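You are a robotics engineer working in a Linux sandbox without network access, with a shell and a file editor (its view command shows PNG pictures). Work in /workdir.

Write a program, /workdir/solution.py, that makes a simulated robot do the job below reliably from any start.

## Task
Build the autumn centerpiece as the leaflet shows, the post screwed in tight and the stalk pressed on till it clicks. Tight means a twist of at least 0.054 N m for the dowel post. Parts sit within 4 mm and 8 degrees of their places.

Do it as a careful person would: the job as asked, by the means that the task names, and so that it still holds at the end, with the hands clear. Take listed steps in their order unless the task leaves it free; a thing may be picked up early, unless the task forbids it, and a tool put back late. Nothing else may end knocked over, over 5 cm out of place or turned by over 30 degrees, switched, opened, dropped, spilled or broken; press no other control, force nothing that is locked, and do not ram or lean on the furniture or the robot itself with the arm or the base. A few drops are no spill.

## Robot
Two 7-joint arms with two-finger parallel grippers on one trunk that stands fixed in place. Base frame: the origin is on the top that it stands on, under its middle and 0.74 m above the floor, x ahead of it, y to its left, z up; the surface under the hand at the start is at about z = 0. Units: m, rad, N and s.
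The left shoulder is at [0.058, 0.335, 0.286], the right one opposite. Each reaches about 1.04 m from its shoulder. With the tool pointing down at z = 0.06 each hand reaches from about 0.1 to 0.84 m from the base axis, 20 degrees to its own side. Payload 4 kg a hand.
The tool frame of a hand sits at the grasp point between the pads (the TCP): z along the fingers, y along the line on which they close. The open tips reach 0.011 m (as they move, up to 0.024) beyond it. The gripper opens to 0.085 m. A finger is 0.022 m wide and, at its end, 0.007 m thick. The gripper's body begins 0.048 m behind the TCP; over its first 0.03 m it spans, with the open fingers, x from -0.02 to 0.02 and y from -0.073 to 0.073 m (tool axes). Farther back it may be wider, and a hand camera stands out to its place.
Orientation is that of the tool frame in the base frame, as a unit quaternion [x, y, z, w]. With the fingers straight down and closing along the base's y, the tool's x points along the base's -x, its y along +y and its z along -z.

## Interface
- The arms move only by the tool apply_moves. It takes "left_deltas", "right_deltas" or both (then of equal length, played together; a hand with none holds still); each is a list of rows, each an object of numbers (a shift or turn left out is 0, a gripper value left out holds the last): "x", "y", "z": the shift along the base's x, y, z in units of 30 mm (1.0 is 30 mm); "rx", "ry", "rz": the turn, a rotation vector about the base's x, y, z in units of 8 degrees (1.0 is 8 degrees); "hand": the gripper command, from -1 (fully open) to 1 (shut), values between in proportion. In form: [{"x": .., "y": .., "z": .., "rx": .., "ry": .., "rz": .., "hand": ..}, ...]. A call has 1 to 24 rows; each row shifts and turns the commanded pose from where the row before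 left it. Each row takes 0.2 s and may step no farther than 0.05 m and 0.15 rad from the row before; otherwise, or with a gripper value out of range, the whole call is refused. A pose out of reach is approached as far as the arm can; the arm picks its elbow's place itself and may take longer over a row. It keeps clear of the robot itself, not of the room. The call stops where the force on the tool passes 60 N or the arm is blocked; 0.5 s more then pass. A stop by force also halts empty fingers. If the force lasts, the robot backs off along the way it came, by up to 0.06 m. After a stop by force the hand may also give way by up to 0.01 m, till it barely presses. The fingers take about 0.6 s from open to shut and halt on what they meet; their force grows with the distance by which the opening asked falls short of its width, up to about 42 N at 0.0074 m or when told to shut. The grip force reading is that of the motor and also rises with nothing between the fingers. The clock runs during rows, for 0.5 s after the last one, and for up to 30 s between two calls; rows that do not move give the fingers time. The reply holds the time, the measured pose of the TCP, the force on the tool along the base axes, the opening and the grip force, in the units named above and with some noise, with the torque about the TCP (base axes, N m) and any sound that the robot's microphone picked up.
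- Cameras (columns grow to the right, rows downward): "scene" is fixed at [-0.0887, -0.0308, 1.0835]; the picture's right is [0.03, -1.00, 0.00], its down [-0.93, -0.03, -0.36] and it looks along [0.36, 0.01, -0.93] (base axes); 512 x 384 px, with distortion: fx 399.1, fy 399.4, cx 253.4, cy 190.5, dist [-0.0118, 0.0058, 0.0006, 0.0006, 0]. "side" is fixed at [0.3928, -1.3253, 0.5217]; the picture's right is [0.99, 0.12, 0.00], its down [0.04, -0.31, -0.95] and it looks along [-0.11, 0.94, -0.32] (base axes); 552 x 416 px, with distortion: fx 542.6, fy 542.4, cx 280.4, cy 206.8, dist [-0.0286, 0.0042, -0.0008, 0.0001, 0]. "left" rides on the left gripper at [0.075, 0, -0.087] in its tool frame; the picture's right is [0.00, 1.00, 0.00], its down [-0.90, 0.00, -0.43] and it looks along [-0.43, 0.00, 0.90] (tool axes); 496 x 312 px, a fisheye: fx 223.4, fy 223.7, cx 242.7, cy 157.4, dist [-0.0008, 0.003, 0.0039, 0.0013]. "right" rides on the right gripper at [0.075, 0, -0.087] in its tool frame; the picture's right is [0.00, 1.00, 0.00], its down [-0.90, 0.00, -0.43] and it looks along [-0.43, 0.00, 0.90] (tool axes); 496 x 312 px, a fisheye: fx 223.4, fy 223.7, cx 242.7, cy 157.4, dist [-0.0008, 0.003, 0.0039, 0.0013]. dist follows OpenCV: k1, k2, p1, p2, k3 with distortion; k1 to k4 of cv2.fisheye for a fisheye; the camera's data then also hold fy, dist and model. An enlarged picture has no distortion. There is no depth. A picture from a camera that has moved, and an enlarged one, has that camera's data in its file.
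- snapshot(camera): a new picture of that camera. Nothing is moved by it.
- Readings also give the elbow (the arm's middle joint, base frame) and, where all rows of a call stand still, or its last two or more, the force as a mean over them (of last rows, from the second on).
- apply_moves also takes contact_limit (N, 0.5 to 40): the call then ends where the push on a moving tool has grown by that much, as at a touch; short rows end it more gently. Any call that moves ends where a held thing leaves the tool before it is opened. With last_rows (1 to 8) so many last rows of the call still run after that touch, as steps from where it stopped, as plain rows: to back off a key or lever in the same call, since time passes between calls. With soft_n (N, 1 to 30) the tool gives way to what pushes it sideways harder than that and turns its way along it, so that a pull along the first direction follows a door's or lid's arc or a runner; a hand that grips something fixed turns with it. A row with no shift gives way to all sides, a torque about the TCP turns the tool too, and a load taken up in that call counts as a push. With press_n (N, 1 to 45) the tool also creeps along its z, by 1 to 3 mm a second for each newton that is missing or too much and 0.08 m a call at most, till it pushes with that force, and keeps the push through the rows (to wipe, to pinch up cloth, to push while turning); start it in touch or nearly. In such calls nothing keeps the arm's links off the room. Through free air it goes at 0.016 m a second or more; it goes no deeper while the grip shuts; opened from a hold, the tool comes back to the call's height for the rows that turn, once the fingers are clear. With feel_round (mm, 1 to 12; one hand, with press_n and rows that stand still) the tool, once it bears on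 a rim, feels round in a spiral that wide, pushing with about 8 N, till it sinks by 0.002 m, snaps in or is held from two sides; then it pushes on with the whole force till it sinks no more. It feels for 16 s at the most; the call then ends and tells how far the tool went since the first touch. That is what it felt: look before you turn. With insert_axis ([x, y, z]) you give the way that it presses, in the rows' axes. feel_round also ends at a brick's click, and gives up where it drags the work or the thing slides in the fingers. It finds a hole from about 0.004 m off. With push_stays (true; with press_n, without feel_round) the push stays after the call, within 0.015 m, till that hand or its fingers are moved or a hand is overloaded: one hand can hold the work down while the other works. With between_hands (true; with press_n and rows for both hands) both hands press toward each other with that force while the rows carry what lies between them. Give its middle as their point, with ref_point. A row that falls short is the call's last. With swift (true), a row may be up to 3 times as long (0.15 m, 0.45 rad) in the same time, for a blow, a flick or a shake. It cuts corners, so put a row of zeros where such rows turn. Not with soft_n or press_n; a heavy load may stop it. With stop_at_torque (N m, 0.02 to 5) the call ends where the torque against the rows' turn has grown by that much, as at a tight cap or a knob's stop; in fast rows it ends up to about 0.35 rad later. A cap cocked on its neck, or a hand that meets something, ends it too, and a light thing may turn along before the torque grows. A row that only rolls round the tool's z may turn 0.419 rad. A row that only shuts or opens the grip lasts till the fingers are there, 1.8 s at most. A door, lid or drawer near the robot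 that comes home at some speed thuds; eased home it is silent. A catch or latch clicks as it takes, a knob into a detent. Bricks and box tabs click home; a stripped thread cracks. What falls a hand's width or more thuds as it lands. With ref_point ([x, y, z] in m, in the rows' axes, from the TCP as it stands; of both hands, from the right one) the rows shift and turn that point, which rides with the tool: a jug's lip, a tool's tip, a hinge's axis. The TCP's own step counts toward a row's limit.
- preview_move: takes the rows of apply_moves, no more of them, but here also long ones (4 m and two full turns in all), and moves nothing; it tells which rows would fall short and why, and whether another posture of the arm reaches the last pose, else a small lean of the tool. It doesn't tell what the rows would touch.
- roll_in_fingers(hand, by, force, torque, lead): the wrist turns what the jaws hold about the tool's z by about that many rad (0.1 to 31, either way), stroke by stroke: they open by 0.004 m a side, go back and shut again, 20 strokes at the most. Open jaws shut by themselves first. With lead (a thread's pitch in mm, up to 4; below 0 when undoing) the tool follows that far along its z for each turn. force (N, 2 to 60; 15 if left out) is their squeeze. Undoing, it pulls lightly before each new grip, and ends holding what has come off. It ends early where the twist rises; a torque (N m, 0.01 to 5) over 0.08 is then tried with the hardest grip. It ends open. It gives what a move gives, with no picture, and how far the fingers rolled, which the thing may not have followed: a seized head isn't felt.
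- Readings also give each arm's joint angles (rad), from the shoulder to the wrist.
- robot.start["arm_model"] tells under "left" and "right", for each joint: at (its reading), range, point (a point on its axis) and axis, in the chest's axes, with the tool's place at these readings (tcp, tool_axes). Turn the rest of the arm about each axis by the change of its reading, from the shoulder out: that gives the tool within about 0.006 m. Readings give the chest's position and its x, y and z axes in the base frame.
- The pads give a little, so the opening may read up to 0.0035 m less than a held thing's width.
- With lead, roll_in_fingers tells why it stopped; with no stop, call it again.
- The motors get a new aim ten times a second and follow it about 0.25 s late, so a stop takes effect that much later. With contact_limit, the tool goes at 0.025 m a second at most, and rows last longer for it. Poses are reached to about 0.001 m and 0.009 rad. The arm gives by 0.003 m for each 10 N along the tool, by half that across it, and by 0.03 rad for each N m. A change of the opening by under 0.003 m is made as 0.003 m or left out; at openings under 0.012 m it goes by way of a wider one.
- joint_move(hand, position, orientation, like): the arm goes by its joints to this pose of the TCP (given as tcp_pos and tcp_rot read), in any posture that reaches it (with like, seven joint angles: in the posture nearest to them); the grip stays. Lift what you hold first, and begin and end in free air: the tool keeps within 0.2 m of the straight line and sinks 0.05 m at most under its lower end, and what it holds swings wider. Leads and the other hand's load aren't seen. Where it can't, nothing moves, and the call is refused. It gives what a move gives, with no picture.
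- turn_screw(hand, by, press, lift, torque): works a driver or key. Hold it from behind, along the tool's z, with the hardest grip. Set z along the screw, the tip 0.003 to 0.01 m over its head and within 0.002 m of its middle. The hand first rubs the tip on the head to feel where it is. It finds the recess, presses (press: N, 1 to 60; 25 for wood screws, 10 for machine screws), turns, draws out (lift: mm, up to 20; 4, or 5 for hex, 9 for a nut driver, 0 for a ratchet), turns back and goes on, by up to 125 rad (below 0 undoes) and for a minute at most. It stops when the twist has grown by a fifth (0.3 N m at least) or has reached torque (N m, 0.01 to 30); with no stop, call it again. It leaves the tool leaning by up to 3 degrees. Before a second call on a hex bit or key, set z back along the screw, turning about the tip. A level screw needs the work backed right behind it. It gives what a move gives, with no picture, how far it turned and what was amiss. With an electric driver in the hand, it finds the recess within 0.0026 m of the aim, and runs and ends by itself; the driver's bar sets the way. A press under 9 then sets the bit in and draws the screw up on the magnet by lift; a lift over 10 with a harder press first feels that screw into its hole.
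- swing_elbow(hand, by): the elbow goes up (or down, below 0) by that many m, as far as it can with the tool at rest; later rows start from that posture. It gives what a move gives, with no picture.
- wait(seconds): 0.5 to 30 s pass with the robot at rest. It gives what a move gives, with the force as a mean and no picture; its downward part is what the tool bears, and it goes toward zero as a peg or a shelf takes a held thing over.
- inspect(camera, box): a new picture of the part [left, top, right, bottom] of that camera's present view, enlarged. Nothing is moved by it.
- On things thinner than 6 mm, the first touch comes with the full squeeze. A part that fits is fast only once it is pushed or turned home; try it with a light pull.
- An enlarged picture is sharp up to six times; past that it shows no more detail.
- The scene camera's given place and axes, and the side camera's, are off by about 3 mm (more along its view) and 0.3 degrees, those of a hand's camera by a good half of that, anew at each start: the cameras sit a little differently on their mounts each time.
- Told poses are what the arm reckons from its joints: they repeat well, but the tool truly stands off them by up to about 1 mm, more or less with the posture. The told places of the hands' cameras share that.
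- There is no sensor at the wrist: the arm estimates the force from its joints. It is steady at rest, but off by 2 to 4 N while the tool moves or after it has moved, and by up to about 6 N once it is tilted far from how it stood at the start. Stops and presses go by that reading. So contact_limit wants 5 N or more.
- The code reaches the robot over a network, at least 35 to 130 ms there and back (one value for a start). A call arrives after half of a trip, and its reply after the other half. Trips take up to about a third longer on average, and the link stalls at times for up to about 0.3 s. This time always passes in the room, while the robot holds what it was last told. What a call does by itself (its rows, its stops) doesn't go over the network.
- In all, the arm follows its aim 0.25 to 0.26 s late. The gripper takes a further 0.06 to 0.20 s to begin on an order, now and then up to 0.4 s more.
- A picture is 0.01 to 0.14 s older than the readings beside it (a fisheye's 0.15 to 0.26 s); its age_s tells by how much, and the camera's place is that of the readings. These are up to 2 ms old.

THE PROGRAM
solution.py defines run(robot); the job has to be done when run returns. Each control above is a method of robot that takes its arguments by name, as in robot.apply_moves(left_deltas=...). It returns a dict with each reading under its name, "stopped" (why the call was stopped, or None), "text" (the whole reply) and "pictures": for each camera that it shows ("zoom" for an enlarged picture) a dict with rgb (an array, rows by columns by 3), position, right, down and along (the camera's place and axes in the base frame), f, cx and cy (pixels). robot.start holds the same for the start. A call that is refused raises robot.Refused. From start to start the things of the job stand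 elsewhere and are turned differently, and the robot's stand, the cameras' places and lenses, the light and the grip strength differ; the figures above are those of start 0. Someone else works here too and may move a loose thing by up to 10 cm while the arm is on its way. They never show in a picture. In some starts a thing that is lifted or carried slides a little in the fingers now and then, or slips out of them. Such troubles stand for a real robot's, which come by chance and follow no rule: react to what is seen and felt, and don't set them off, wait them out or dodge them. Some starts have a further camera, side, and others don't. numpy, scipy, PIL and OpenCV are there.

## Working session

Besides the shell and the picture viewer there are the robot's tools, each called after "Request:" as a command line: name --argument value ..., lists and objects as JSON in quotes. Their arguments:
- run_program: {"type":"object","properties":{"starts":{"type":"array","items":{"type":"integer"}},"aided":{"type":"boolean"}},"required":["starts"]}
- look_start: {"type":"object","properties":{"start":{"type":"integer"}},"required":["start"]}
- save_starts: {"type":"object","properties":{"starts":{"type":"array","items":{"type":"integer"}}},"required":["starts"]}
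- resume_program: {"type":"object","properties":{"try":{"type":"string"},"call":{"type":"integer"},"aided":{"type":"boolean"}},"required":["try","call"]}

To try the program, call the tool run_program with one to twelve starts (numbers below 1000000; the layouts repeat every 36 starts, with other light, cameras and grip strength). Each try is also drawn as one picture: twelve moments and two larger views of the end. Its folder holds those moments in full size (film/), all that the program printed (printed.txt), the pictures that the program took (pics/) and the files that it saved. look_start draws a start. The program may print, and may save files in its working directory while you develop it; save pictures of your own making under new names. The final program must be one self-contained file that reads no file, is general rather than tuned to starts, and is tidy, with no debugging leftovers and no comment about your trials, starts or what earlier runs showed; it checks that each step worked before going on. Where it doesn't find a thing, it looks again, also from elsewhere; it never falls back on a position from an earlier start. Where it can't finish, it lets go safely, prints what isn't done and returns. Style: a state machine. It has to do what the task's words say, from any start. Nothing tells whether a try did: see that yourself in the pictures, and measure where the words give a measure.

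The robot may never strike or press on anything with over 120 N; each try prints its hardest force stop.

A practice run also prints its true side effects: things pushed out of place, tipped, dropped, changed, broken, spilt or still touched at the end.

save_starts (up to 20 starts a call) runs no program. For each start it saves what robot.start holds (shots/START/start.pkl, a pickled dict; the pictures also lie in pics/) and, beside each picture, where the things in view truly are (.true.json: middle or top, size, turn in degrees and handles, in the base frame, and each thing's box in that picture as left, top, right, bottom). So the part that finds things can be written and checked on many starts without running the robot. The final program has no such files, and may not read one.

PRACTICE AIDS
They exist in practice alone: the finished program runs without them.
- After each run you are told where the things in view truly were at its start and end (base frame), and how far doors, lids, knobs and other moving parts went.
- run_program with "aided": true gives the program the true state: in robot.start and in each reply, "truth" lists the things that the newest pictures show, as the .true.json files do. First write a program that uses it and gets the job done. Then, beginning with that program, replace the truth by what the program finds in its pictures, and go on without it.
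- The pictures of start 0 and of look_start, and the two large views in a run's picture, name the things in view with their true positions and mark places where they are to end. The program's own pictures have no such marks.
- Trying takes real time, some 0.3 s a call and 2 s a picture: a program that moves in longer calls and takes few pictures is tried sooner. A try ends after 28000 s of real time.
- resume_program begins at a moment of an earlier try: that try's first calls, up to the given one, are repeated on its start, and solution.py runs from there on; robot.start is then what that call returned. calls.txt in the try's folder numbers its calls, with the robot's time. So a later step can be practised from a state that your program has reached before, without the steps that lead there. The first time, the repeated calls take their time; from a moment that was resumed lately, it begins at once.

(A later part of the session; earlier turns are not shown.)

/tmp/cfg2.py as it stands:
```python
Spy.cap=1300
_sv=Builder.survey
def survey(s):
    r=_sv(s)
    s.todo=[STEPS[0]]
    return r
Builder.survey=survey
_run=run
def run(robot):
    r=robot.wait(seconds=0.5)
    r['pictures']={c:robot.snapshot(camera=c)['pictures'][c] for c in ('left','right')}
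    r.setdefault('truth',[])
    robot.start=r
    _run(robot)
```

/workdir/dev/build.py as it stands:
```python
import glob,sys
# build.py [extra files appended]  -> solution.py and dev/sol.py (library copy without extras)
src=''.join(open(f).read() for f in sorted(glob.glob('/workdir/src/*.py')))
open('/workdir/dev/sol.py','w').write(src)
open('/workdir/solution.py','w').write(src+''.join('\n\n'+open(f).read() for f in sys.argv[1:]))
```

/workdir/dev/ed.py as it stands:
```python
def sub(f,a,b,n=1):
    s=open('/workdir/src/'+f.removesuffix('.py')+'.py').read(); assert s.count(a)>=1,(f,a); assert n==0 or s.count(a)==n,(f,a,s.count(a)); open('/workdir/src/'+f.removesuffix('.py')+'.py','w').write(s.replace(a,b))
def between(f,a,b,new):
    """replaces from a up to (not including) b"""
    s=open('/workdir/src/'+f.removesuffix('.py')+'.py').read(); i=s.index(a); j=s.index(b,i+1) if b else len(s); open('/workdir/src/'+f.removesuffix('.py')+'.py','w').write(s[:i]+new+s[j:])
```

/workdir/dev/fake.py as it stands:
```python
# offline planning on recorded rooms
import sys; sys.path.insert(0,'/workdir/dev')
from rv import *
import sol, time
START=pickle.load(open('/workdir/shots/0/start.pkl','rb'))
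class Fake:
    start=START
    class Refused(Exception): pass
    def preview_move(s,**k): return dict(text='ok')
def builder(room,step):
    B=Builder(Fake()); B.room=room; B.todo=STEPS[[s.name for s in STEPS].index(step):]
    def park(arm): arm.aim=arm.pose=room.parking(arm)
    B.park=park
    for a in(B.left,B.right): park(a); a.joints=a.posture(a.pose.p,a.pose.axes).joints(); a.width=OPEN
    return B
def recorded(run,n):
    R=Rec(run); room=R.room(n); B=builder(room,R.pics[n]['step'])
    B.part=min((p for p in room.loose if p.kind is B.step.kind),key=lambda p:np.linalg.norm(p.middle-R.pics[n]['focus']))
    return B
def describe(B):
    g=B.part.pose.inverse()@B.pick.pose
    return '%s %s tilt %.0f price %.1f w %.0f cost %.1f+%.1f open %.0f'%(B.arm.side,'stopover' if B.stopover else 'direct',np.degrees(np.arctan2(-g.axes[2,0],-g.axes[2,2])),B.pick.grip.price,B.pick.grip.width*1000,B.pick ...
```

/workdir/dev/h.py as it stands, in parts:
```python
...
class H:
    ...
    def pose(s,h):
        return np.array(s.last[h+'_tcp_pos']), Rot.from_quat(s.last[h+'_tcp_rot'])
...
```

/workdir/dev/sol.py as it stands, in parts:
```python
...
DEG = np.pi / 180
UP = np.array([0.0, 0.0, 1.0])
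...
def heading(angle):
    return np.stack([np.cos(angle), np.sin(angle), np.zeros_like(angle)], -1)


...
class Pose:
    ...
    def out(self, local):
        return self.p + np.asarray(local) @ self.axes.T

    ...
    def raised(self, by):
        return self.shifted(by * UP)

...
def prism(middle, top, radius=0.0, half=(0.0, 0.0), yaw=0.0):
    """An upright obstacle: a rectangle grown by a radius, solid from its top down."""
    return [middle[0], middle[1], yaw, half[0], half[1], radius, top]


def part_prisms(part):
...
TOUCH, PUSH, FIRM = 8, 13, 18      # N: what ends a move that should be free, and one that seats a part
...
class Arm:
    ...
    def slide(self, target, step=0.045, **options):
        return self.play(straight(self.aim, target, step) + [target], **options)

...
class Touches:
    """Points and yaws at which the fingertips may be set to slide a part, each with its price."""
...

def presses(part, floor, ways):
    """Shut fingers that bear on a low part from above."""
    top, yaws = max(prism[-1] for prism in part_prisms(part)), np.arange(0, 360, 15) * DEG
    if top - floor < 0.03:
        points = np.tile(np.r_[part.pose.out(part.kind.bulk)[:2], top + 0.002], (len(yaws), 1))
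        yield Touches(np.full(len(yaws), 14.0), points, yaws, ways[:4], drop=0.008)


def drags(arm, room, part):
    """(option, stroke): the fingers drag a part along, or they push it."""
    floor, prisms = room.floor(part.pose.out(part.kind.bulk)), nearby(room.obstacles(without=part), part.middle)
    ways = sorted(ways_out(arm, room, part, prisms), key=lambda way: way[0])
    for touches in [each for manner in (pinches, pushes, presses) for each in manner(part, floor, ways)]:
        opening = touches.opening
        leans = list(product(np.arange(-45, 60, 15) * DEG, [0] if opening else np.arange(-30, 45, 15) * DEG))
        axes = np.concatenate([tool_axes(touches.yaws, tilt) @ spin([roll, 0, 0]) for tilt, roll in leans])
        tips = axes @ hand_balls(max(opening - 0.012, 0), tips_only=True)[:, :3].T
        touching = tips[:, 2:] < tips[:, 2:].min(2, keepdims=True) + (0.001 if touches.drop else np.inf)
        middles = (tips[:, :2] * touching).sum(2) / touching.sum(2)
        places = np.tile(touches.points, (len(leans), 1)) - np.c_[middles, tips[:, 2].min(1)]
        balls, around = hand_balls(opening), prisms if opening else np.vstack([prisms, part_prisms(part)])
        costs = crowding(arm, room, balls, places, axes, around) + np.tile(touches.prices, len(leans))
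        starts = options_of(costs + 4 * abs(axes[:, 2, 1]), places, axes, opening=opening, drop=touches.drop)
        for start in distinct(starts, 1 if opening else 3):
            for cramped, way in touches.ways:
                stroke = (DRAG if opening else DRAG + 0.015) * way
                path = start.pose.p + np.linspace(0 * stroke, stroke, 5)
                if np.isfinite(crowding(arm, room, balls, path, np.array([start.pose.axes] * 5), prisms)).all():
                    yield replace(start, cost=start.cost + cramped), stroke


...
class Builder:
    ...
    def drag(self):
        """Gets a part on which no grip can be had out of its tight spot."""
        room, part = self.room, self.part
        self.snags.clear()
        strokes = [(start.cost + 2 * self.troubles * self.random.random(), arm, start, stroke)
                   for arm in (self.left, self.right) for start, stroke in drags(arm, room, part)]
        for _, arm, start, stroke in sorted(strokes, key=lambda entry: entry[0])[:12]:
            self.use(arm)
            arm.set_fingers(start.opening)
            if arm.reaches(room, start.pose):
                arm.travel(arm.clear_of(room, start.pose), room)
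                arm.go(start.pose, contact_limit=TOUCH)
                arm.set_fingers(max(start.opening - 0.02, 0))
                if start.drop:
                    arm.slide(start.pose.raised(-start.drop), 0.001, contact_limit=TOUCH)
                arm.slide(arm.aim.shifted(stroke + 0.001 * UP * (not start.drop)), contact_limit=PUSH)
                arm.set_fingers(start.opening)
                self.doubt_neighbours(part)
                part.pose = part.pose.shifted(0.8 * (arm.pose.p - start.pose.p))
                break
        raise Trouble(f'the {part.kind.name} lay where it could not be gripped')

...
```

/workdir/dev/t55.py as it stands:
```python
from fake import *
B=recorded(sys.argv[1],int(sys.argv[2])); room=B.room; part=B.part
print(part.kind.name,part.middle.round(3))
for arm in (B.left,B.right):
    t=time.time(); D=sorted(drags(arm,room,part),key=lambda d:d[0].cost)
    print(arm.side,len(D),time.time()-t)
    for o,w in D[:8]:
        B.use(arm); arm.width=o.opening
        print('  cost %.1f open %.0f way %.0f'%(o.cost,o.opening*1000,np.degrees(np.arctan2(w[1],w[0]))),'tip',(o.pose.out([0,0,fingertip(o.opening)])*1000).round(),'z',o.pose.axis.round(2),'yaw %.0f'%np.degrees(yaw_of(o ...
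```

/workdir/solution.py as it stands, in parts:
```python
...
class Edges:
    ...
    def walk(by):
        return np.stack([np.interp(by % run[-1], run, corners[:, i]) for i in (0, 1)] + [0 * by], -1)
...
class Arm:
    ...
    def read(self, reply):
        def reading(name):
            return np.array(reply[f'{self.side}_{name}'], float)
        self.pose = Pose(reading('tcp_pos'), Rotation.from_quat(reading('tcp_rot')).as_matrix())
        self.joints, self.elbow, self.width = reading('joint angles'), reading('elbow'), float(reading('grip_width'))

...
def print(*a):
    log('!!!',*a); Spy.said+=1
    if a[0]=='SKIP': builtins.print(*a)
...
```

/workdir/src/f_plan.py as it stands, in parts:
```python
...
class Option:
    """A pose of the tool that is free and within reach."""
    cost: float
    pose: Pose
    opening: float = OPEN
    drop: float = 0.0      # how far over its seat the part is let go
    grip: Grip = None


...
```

```bash
cd /workdir; cut -c1-200 runs/040_start63/log.txt | tail -70
```

```text
  199     survey lilac pumpkin 2.07 err [-0.1 -1.4 -2.4] tilt 1/0
  199     survey cream pumpkin 1.74 err [ 0.7 -1.0 -1.1] tilt 1/0
  199     survey stalk 1.72 at [ 401.9 -359.3   15.8] tilt 96
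  199     survey cone 1.52 err [ 0.6 -1.3 -0.9] tilt 1/0
  199     survey cone 1.40 err [ 0.8  0.8 -0.4] tilt 1/0
  199     survey holder 1.30 err [ 1.2 -2.1 -3.0] tilt 90/90
  199     survey holder 1.15 err [ 1.0  0.8 -0.7] tilt 0/0
  199     survey yellow dahlia 1.91 err [ 0.1 -0.5  0.2] tilt 0/0
  199     survey red dahlia 1.28 err [1.2 0.0 0.4] tilt 0/0
  199     survey pink dahlia 1.35 err [-0.6 -1.4 -1.0] tilt 0/0
  199     survey candle 1.75 err [ 0.9 -1.5 -0.4] tilt 1/0
  199     survey candle 1.65 err [ 1.1 -0.4 -0.2] tilt 0/0
  199     missing [] cast [ 0.2 -2.2 -9.8  0.0] [ 1.4  0.0 -5.0  0.0]
  199 == post at post #33 real 114
  212     locate post pics [16, 17] 0.80(0.76)+0.44 err [ 1.2 -0.2 -1.3] tilt 89/90
  212     (hook failed) plan AttributeError("'NoneType' object has no attribute 'pose'")
  212    drag #41
  255     apply_moves #53 stopped in row 8 (left hand): touch  F [ 2.1 -0.5  0.7] z 34.1
  259 !!! drag: the post lay where it could not be gripped
  259    recover #55
  261 == post at post #57 real 170
  272     FAILED stalk pics [21] 0.31(0.31)+0.02 at [ 400.7 -359.6   16.5] tilt 96
  272 !!! locate: the post is not where it was
  272    recover #65
  281 == post at post #67 real 188
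  303     locate post pics [22, 23] 0.79(0.75)+0.43 err [ 1.4 -0.1 -0.9] tilt 89/90
  303     (hook failed) plan AttributeError("'NoneType' object has no attribute 'pose'")
  303    drag #80
  344     apply_moves #89 stopped in row 8 (left hand): touch  F [ 1.8 -0.1 -0.2] z 34.5
  348 !!! drag: the post lay where it could not be gripped
  348    recover #91
  351 == post at post #93 real 248
  361     FAILED post pics [26] 0.16(0.16)+0.27 err [ -53.9 -142.0   -0.8] tilt 92/90
  361 !!! locate: the post is not where it was
  361    recover #101
  369 == post at post #103 real 263
  384     locate post pics [28, 29] 0.79(0.74)+0.43 err [ 1.4 -0.2 -0.9] tilt 89/90
  384     (hook failed) plan AttributeError("'NoneType' object has no attribute 'pose'")
  384    drag #113
  423     apply_moves #122 stopped in row 9 (left hand): touch  F [ 1.3 -0.3  0.6] z 34.3
  427 !!! drag: the post lay where it could not be gripped
  427    recover #124
  430 == post at post #126 real 317
  440     FAILED post pics [32] -0.02(0.03)+0.13 err [ -60.3 -103.0   -1.5] tilt 87/90
  440 !!! locate: the post is not where it was
  440    recover #134
  450 == post at post #136 real 335
  465     locate post pics [34, 35] 0.78(0.73)+0.43 err [ 1.4 -0.1 -1.2] tilt 89/90
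  465     (hook failed) plan AttributeError("'NoneType' object has no attribute 'pose'")
  465    drag #146
  506     apply_moves #157 stopped in row 8 (left hand): touch  F [1.4 1.1 0.5] z 34.3
  510 !!! drag: the post lay where it could not be gripped
  510    recover #159
  513 == post at post #161 real 389
  524     FAILED post pics [38] -0.03(0.12)+0.01 err [-110.7   35.0    4.0] tilt 93/90
  524 !!! locate: the post is not where it was
  524    recover #169
  534 == post at post #171 real 408
  551     locate post pics [40, 41] 0.78(0.74)+0.43 err [ 1.1 -0.2 -0.4] tilt 89/90
  551     (hook failed) plan AttributeError("'NoneType' object has no attribute 'pose'")
  551    drag #182
  592     apply_moves #193 stopped in row 9 (left hand): touch  F [0.8 1.3 1.0] z 34.3
  596 !!! drag: the post lay where it could not be gripped
  596    recover #195
  599 == post at post #197 real 460
  609     FAILED post pics [44] 0.05(0.20)+0.01 err [-112.1   30.0    6.6] tilt 101/90
  609 !!! locate: the post is not where it was
  609    recover #204
  628 !!! not done: post at post
  628 END 1 real 481
```

View /workdir/runs/040_start63/film.png

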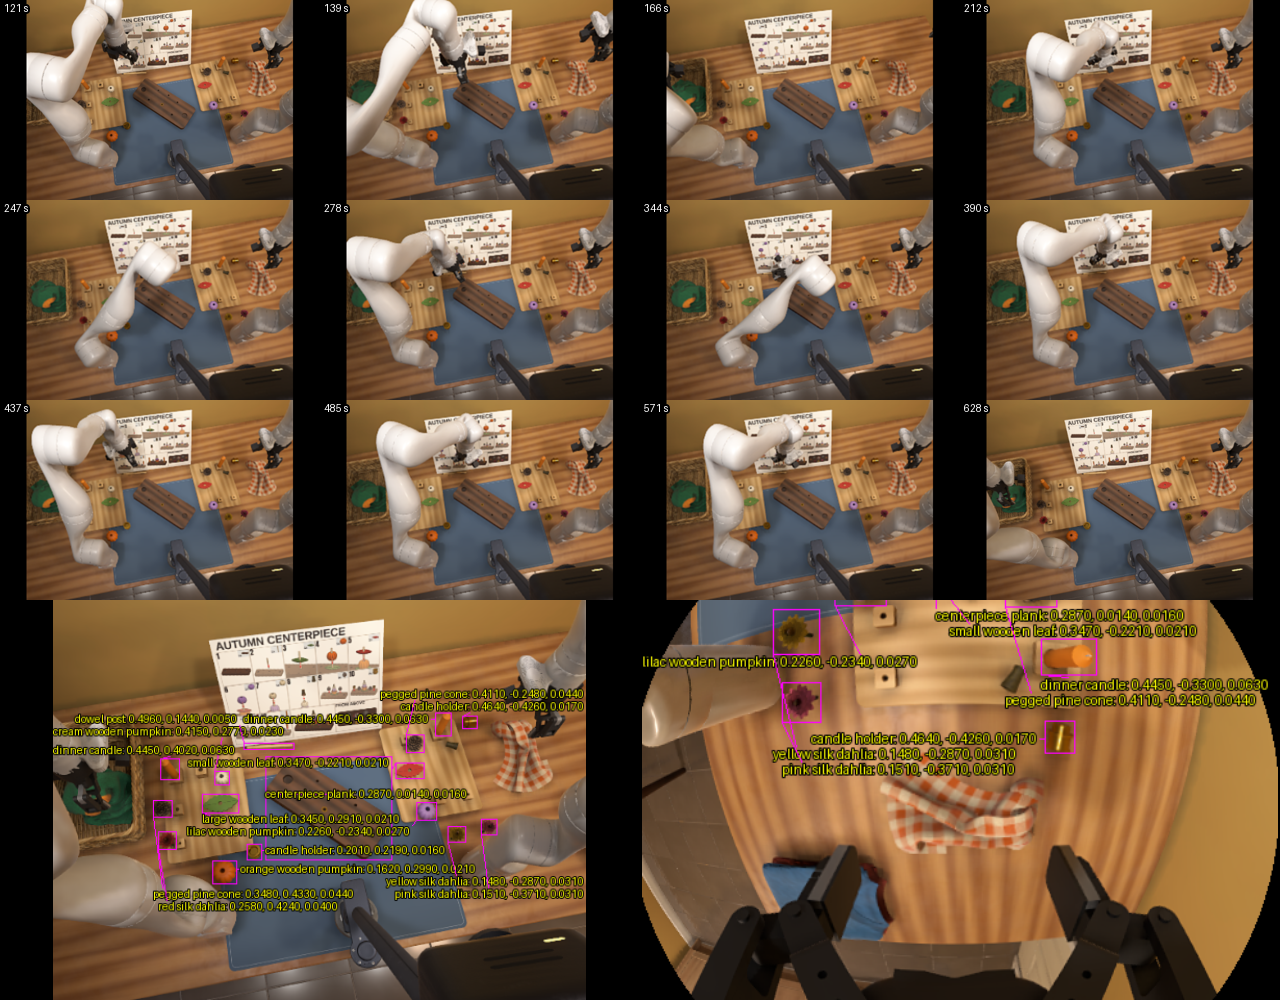

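```bash
cd /workdir/dev; cat > /tmp/e4.py <<'EOF'
from ed import *
sub('g_job','''                    arm.slide(start.pose.raised(-start.drop), 0.001, contact_limit=TOUCH)
''','''                    arm.slide(start.pose.raised(-start.drop), 0.001, contact_limit=TOUCH)
                    arm.slide(arm.aim.raised(-0.002))
''')
EOF
PYTHONPATH=. python3 /tmp/e4.py; cd ..; sed -i 's/Spy.cap=1300/Spy.cap=400/' /tmp/cfg2.py; python3 dev/build.py dev/spy.py /tmp/cfg2.py; grep -n "cap" dev/spy.py | cut -c1-200
```

```text
12:Spy.cap=3900
34:            if time.time()-Spy.t0>Spy.cap: raise TimeUp()
```

Request:
resume_program --try "037_start63" --call 66 --aided true

```text
start 63: the program ran to its end; ended at 505 s after 152 calls; force stops 0; side effects: none; picture: runs/041_start63/film.png
truly, at the start (base frame, m): centerpiece plank middle [0.288, 0.015, 0.016], turned 46.0 degrees; large wooden leaf middle [0.345, 0.291, 0.021], turned -90.0 degrees; orange wooden pumpkin middle [0.162, 0.299, 0.021], turned -174.0 degrees; small wooden leaf middle [0.347, -0.221, 0.021], turned -90.0 degrees; lilac wooden pumpkin middle [0.226, -0.234, 0.027], turned -112.0 degrees; cream wooden pumpkin middle [0.415, 0.277, 0.023], turned 139.0 degrees; candle holder middle [0.201, 0.219, 0.016], turned 92.0 degrees; dinner candle middle [0.445, 0.402, 0.063], turned -90.0 degrees; pegged pine cone middle [0.348, 0.433, 0.044], turned 54.0 degrees; candle holder middle [0.464, -0.426, 0.017], turned 175.0 degrees; dinner candle middle [0.445, -0.33, 0.063], turned -90.0 degrees; pegged pine cone middle [0.411, -0.248, 0.044], turned -52.0 degrees; red silk dahlia middle [0.258, 0.424, 0.04], turned -93.0 degrees; yellow silk dahlia middle [0.148, -0.287, 0.031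], turned 73.0 degrees; pink silk dahlia middle [0.151, -0.371, 0.031], turned 0.0 degrees; dowel post middle [0.445, 0.33, 0.078], turned -90.0 degrees
truly, at the end (base frame, m): centerpiece plank middle [0.283, 0.01, 0.016], turned 45.0 degrees; large wooden leaf middle [0.345, 0.291, 0.021], turned -90.0 degrees; orange wooden pumpkin middle [0.162, 0.299, 0.021], turned -174.0 degrees; small wooden leaf middle [0.347, -0.221, 0.021], turned -90.0 degrees; lilac wooden pumpkin middle [0.226, -0.234, 0.027], turned -112.0 degrees; cream wooden pumpkin middle [0.415, 0.277, 0.023], turned 139.0 degrees; candle holder middle [0.201, 0.219, 0.016], turned 92.0 degrees; dinner candle middle [0.445, 0.402, 0.063], turned -90.0 degrees; pegged pine cone middle [0.348, 0.433, 0.044], turned 54.0 degrees; candle holder middle [0.464, -0.426, 0.017], turned 175.0 degrees; dinner candle middle [0.445, -0.33, 0.063], turned -90.0 degrees; pegged pine cone middle [0.411, -0.248, 0.044], turned -52.0 degrees; red silk dahlia middle [0.258, 0.424, 0.04], turned -93.0 degrees; yellow silk dahlia middle [0.148, -0.287, 0.031], turned 73.0 degrees; pink silk dahlia middle [0.151, -0.371, 0.031], turned 0.0 degrees; dowel post middle [0.494, 0.143, 0.005], turned -7.0 degrees
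```

```bash
cd /workdir; cut -c1-200 runs/041_start63/log.txt | tail -26
```

```text
  299     (hook failed) plan AttributeError("'NoneType' object has no attribute 'pose'")
  299    drag #76
  343     apply_moves #85 stopped in row 8 (left hand): touch  F [ 1.3 -0.3  0.8] z 34.2
  348 !!! drag: the post lay where it could not be gripped
  348    recover #88
  351 == post at post #90 real 253
  361     FAILED post pics [26] 0.13(0.19)+0.14 err [-59.2 -26.3  -1.2] tilt 86/90
  361 !!! locate: the post is not where it was
  361    recover #98
  369 == post at post #100 real 271
  385     locate post pics [28, 29] 0.79(0.74)+0.43 err [ 1.4  0.0 -1.1] tilt 89/90
  385     (hook failed) plan AttributeError("'NoneType' object has no attribute 'pose'")
  385    drag #110
  429     apply_moves #119 stopped in row 8 (left hand): touch  F [ 0.4 -0.7  0.5] z 34.6
  434 !!! drag: the post lay where it could not be gripped
  434    recover #122
  437 == post at post #124 real 333
  448     FAILED post pics [32] 0.10(0.16)+0.14 err [-56.9 -25.8  -1.6] tilt 86/90
  448 !!! locate: the post is not where it was
  448    recover #132
  458 == post at post #134 real 354
  475     locate post pics [34, 35] 0.76(0.71)+0.43 err [ 1.3 -0.6 -1.5] tilt 89/90
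  475     (hook failed) plan AttributeError("'NoneType' object has no attribute 'pose'")
  475    drag #145
  504 !!! time is up
  504 END 1 real 401
```

```bash
cd /workdir/dev; cat > /tmp/e5.py <<'EOF'
from ed import *
between('f_plan','def presses(part, floor, ways):','def drags(','''def presses(part, floor, ways):
    """Shut fingers that bear on a low part from above."""
    top = max(prism[-1] for prism in part_prisms(part))
    asides, yaws = np.array(list(product((0, 0.004, -0.004, 0.007, -0.007), np.arange(0, 360, 15) * DEG))).T
    points = np.r_[part.pose.out(part.kind.bulk)[:2], top + 0.002] + asides[:, None] * heading(yaws)
    if top - floor < 0.03:
        yield Touches(14 + 300 * abs(asides), points, yaws, ways[:4], drop=0.005)


''')
sub('f_plan','''        leans = list(product(np.arange(-45, 60, 15) * DEG, [0] if opening else np.arange(-30, 45, 15) * DEG))
''','''        rolls = [0] if opening or touches.drop else np.arange(-30, 45, 15) * DEG
        leans = list(product(np.arange(-45, 60, 15) * DEG, rolls))
''')
sub('f_plan','''                path = start.pose.p + np.linspace(0 * stroke, stroke, 5)
''','''                path = start.pose.p + np.linspace(0 * stroke, stroke, 5) - start.drop * UP
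''')
EOF
PYTHONPATH=. python3 /tmp/e5.py; cd ..; python3 dev/build.py; cd dev; python3 t55.py 041_start63 17;  python3 t55.py 037_start63 31
```

```text
post [0.5  0.14 0.  ]
left 2 10.422870874404907
  cost 39.7 open 0 way -120 tip [500. 142.  21.] z [ 0.5   0.5  -0.71] yaw -135 True
  cost 40.2 open 0 way -120 tip [499. 143.  21.] z [ 0.35  0.61 -0.71] yaw 60 True
right 4 5.771677732467651
  cost 49.2 open 0 way -100 tip [505. 139.  21.] z [ 0.71 -0.   -0.71] yaw 180 True
  cost 49.8 open 0 way -100 tip [504. 136.  21.] z [ 0.61 -0.35 -0.71] yaw 150 True
  cost 53.7 open 0 way -100 tip [512. 225.  15.] z [ 0.79 -0.01 -0.61] yaw 162 True
  cost 58.0 open 0 way -100 tip [512. 225.  15.] z [ 0.78  0.15 -0.61] yaw -152 True
post [0.5  0.14 0.  ]
left 2 11.937804698944092
  cost 41.3 open 0 way -120 tip [499. 136.  20.] z [ 0.5   0.5  -0.71] yaw -135 True
  cost 42.3 open 0 way -120 tip [499. 136.  20.] z [ 0.35  0.61 -0.71] yaw 60 True
right 2 6.152390003204346
  cost 50.7 open 0 way 180 tip [499. 135.  20.] z [ 0.61 -0.35 -0.71] yaw 150 True
  cost 50.8 open 0 way 180 tip [499. 135.  20.] z [ 0.61 -0.35 -0.71] yaw -30 True
```

```bash
cd /workdir; sed -i 's/Spy.cap=400/Spy.cap=290/' /tmp/cfg2.py; python3 dev/build.py dev/spy.py /tmp/cfg2.py
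```

```text
(no output)
```

Request:
resume_program --try "037_start63" --call 66 --aided true

```text
start 63: the program ran to its end; ended at 399 s after 139 calls; force stops 0; side effects: cp post is still touched; picture: runs/042_start63/film.png
truly, at the start (base frame, m): centerpiece plank middle [0.288, 0.015, 0.016], turned 46.0 degrees; large wooden leaf middle [0.345, 0.291, 0.021], turned -90.0 degrees; orange wooden pumpkin middle [0.162, 0.299, 0.021], turned -174.0 degrees; small wooden leaf middle [0.347, -0.221, 0.021], turned -90.0 degrees; lilac wooden pumpkin middle [0.226, -0.234, 0.027], turned -112.0 degrees; cream wooden pumpkin middle [0.415, 0.277, 0.023], turned 139.0 degrees; candle holder middle [0.201, 0.219, 0.016], turned 92.0 degrees; dinner candle middle [0.445, 0.402, 0.063], turned -90.0 degrees; pegged pine cone middle [0.348, 0.433, 0.044], turned 54.0 degrees; candle holder middle [0.464, -0.426, 0.017], turned 175.0 degrees; dinner candle middle [0.445, -0.33, 0.063], turned -90.0 degrees; pegged pine cone middle [0.411, -0.248, 0.044], turned -52.0 degrees; red silk dahlia middle [0.258, 0.424, 0.04], turned -93.0 degrees; yellow silk dahlia middle [0.148, -0.287, 0.031], turned 73.0 degrees; pink silk dahlia middle [0.151, -0.371, 0.031], turned 0.0 degrees; dowel post middle [0.445, 0.33, 0.078], turned -90.0 degrees
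truly, at the end (base frame, m): centerpiece plank middle [0.288, 0.015, 0.016], turned 46.0 degrees; large wooden leaf middle [0.345, 0.291, 0.021], turned -90.0 degrees; orange wooden pumpkin middle [0.162, 0.299, 0.021], turned -174.0 degrees; small wooden leaf middle [0.347, -0.221, 0.021], turned -90.0 degrees; lilac wooden pumpkin middle [0.226, -0.234, 0.027], turned -112.0 degrees; cream wooden pumpkin middle [0.415, 0.277, 0.023], turned 139.0 degrees; candle holder middle [0.201, 0.219, 0.016], turned 92.0 degrees; dinner candle middle [0.445, 0.402, 0.063], turned -90.0 degrees; pegged pine cone middle [0.348, 0.433, 0.044], turned 54.0 degrees; candle holder middle [0.464, -0.426, 0.017], turned 175.0 degrees; dinner candle middle [0.445, -0.33, 0.063], turned -90.0 degrees; pegged pine cone middle [0.411, -0.248, 0.044], turned -52.0 degrees; red silk dahlia middle [0.258, 0.424, 0.04], turned -93.0 degrees; yellow silk dahlia middle [0.148, -0.287, 0.031], turned 73.0 degrees; pink silk dahlia middle [0.151, -0.371, 0.031], turned 0.0 degrees; dowel post middle [0.221, 0.019, 0.077], turned -94.0 degrees
```

```bash
cd /workdir; cut -c1-200 runs/042_start63/log.txt | tail -26
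```

```text
  211    drag #41
  245     apply_moves #51 stopped in row 1 (left hand): touch  F [1.8 0.3 0.0] z 33.7
  246 !!! drag: the post lay where it could not be gripped
  246    recover #52
  249 == post at post #54 real 167
  257     locate post pics [19, 20] 0.74(0.72)+0.44 err [ 0.6  0.1 -0.9] tilt 89/90
  257     plan left  tilt 60 price 14.8 w 10 cost 28.2+0.0 open 15 drop 0 #64
  290     load d[-0.2 -0.4  0.7] 0.6deg post pics [23] 0.64(0.64)+0.50 err [-0.1  0.3 -1.6] tilt 89/90
  306     guide plank pics [24, 25] 1.22(1.20)+0.82 err [-0.2 -0.6 -1.0] tilt 0/0
  306     load d[-0.2 -0.2  0.4] 0.3deg post pics [26] 0.80(0.80)+0.50 err [-1.4 -0.3 -0.2] tilt 0/2
  310     load d[-0.5  0.5  0.5] 0.6deg post pics [27] 0.71(0.71)+0.50 err [-1.0 -1.2 -0.2] tilt 1/2
  310     guide plank pics [24, 25, 27] 1.18(1.12)+0.83 err [-0.3 -0.6 -1.1] tilt 0/0
  315     apply_moves #94 stopped in row 11 (left hand): touch  F [-0.4  2.4  0.0] z 99.4
  315 !!! insert: the post has slipped
  315    recover #94
  318 == post at post #97 real 230
  324     ~~ moved dowel post [278.0  26.0 114.0] -> [220.0 -22.0  36.0] tilt 2 90 yaw -74.0 -48.0
  327     FAILED post pics [29] -0.09(0.06)+0.01 err [83.2  5.0 -0.2] tilt 99/90
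  327 !!! locate: the post is not where it was
  327    recover #104
  336 == post at post #106 real 247
  357     locate post pics [31, 32] 0.83(0.80)+0.40 err [ 0.7  0.2 -0.7] tilt 90/90
  374     plan left  tilt 60 price 8.1 w 10 cost 10.9+0.1 open 26 drop 0 #123
  395     load d[-0.3 -0.5  0.5] 0.6deg post pics [35] 0.71(0.71)+0.50 err [0.3 0.1 0.2] tilt 89/90
  399 !!! time is up
  399 END 1 real 291
```

```bash
cd /workdir; python3 dev/build.py; awk 'length>120{print FILENAME": "FNR}' solution.py; python3 -m pyflakes solution.py 2>&1 | head; python3 - <<'EOF'
import ast,re,collections
src=open('/workdir/solution.py').read(); t=ast.parse(src)
names=collections.Counter(re.findall(r'[A-Za-z_][A-Za-z_0-9]*',src))
for n in ast.walk(t):
    if isinstance(n,(ast.FunctionDef,ast.ClassDef)) and names[n.name]<2: print('unused',n.name)
    if isinstance(n,ast.Name) and isinstance(n.ctx,ast.Store) and names[n.id]<2: print('unused var',n.id)
    if isinstance(n,ast.alias) and names[n.asname or n.name]<2: print('unused import',n.name)
EOF
grep -n -i "truth\|spy\|open(\|start [0-9]\|debug" solution.py; wc solution.py; sed -n '/^def presses/,/^def free_places/p' solution.py; sed -n '/    def drag(self)/,/    def grasp/p' solution.py; sed -i 's/^    drop: float = 0.0      # how far over its seat the part is let go/    drop: float = 0.0      # how far over its seat the part is let go, or the fingers sink onto it/' src/f_plan.py; python3 dev/build.py; cp solution.py dev/final_b.py; head -30 solution.py
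```

```text
python3.13: No module named pyflakes
unused __matmul__
  2492  15785 130375 solution.py
def presses(part, floor, ways):
    """Shut fingers that bear on a low part from above."""
    top = max(prism[-1] for prism in part_prisms(part))
    asides, yaws = np.array(list(product((0, 0.004, -0.004, 0.007, -0.007), np.arange(0, 360, 15) * DEG))).T
    points = np.r_[part.pose.out(part.kind.bulk)[:2], top + 0.002] + asides[:, None] * heading(yaws)
    if top - floor < 0.03:
        yield Touches(14 + 300 * abs(asides), points, yaws, ways[:4], drop=0.005)


def drags(arm, room, part):
    """(option, stroke): the fingers drag a part along, or they push it."""
    floor, prisms = room.floor(part.pose.out(part.kind.bulk)), nearby(room.obstacles(without=part), part.middle)
    ways = sorted(ways_out(arm, room, part, prisms), key=lambda way: way[0])
    for touches in [each for manner in (pinches, pushes, presses) for each in manner(part, floor, ways)]:
        opening = touches.opening
        rolls = [0] if opening or touches.drop else np.arange(-30, 45, 15) * DEG
        leans = list(product(np.arange(-45, 60, 15) * DEG, rolls))
        axes = np.concatenate([tool_axes(touches.yaws, tilt) @ spin([roll, 0, 0]) for tilt, roll in leans])
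        tips = axes @ hand_balls(max(opening - 0.012, 0), tips_only=True)[:, :3].T
        touching = tips[:, 2:] < tips[:, 2:].min(2, keepdims=True) + (0.001 if touches.drop else np.inf)
        middles = (tips[:, :2] * touching).sum(2) / touching.sum(2)
        places = np.tile(touches.points, (len(leans), 1)) - np.c_[middles, tips[:, 2].min(1)]
        balls, around = hand_balls(opening), prisms if opening else np.vstack([prisms, part_prisms(part)])
        costs = crowding(arm, room, balls, places, axes, around) + np.tile(touches.prices, len(leans))
        starts = options_of(costs + 4 * abs(axes[:, 2, 1]), places, axes, opening=opening, drop=touches.drop)
        for start in distinct(starts, 1 if opening else 3):
            for cramped, way in touches.ways:
                stroke = (DRAG if opening else DRAG + 0.015) * way
                path = start.pose.p + np.linspace(0 * stroke, stroke, 5) - start.drop * UP
                if np.isfinite(crowding(arm, room, balls, path, np.array([start.pose.axes] * 5), prisms)).all():
                    yield replace(start, cost=start.cost + cramped), stroke


def free_places(arm, room, without, count):
    def drag(self):
        """Gets a part on which no grip can be had out of its tight spot."""
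        room, part = self.room, self.part
        self.snags.clear()
        strokes = [(start.cost + 2 * self.troubles * self.random.random(), arm, start, stroke)
                   for arm in (self.left, self.right) for start, stroke in drags(arm, room, part)]
        for _, arm, start, stroke in sorted(strokes, key=lambda entry: entry[0])[:12]:
            self.use(arm)
            arm.set_fingers(start.opening)
            if arm.reaches(room, start.pose):
                arm.travel(arm.clear_of(room, start.pose), room)
                arm.go(start.pose, contact_limit=TOUCH)
                arm.set_fingers(max(start.opening - 0.02, 0))
                if start.drop:
                    arm.slide(start.pose.raised(-start.drop), 0.001, contact_limit=TOUCH)
                    arm.slide(arm.aim.raised(-0.002))
                arm.slide(arm.aim.shifted(stroke + 0.001 * UP * (not start.drop)), contact_limit=PUSH)
                arm.set_fingers(start.opening)
                self.doubt_neighbours(part)
                part.pose = part.pose.shifted(0.8 * (arm.pose.p - start.pose.p))
                break
        raise Trouble(f'the {part.kind.name} lay where it could not be gripped')

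    def grasp(self):
"""Builds the autumn centerpiece of the leaflet with a two-armed robot.

Lengths are metres in the base frame; tables of dimensions are written in millimetres.
"""
from dataclasses import dataclass, field, replace
from functools import cached_property, lru_cache
from itertools import product

import cv2
import numpy as np
from scipy import ndimage
from scipy.optimize import linear_sum_assignment
from scipy.spatial.transform import Rotation

MM = 0.001
DEG = np.pi / 180
UP = np.array([0.0, 0.0, 1.0])


# ---------------------------------------------------------------- geometry

def unit(v):
    v = np.asarray(v, float)
    return v / np.maximum(np.linalg.norm(v, axis=-1, keepdims=True), 1e-12)


def wrap(angle):
    return (angle + np.pi) % (2 * np.pi) - np.pi
```

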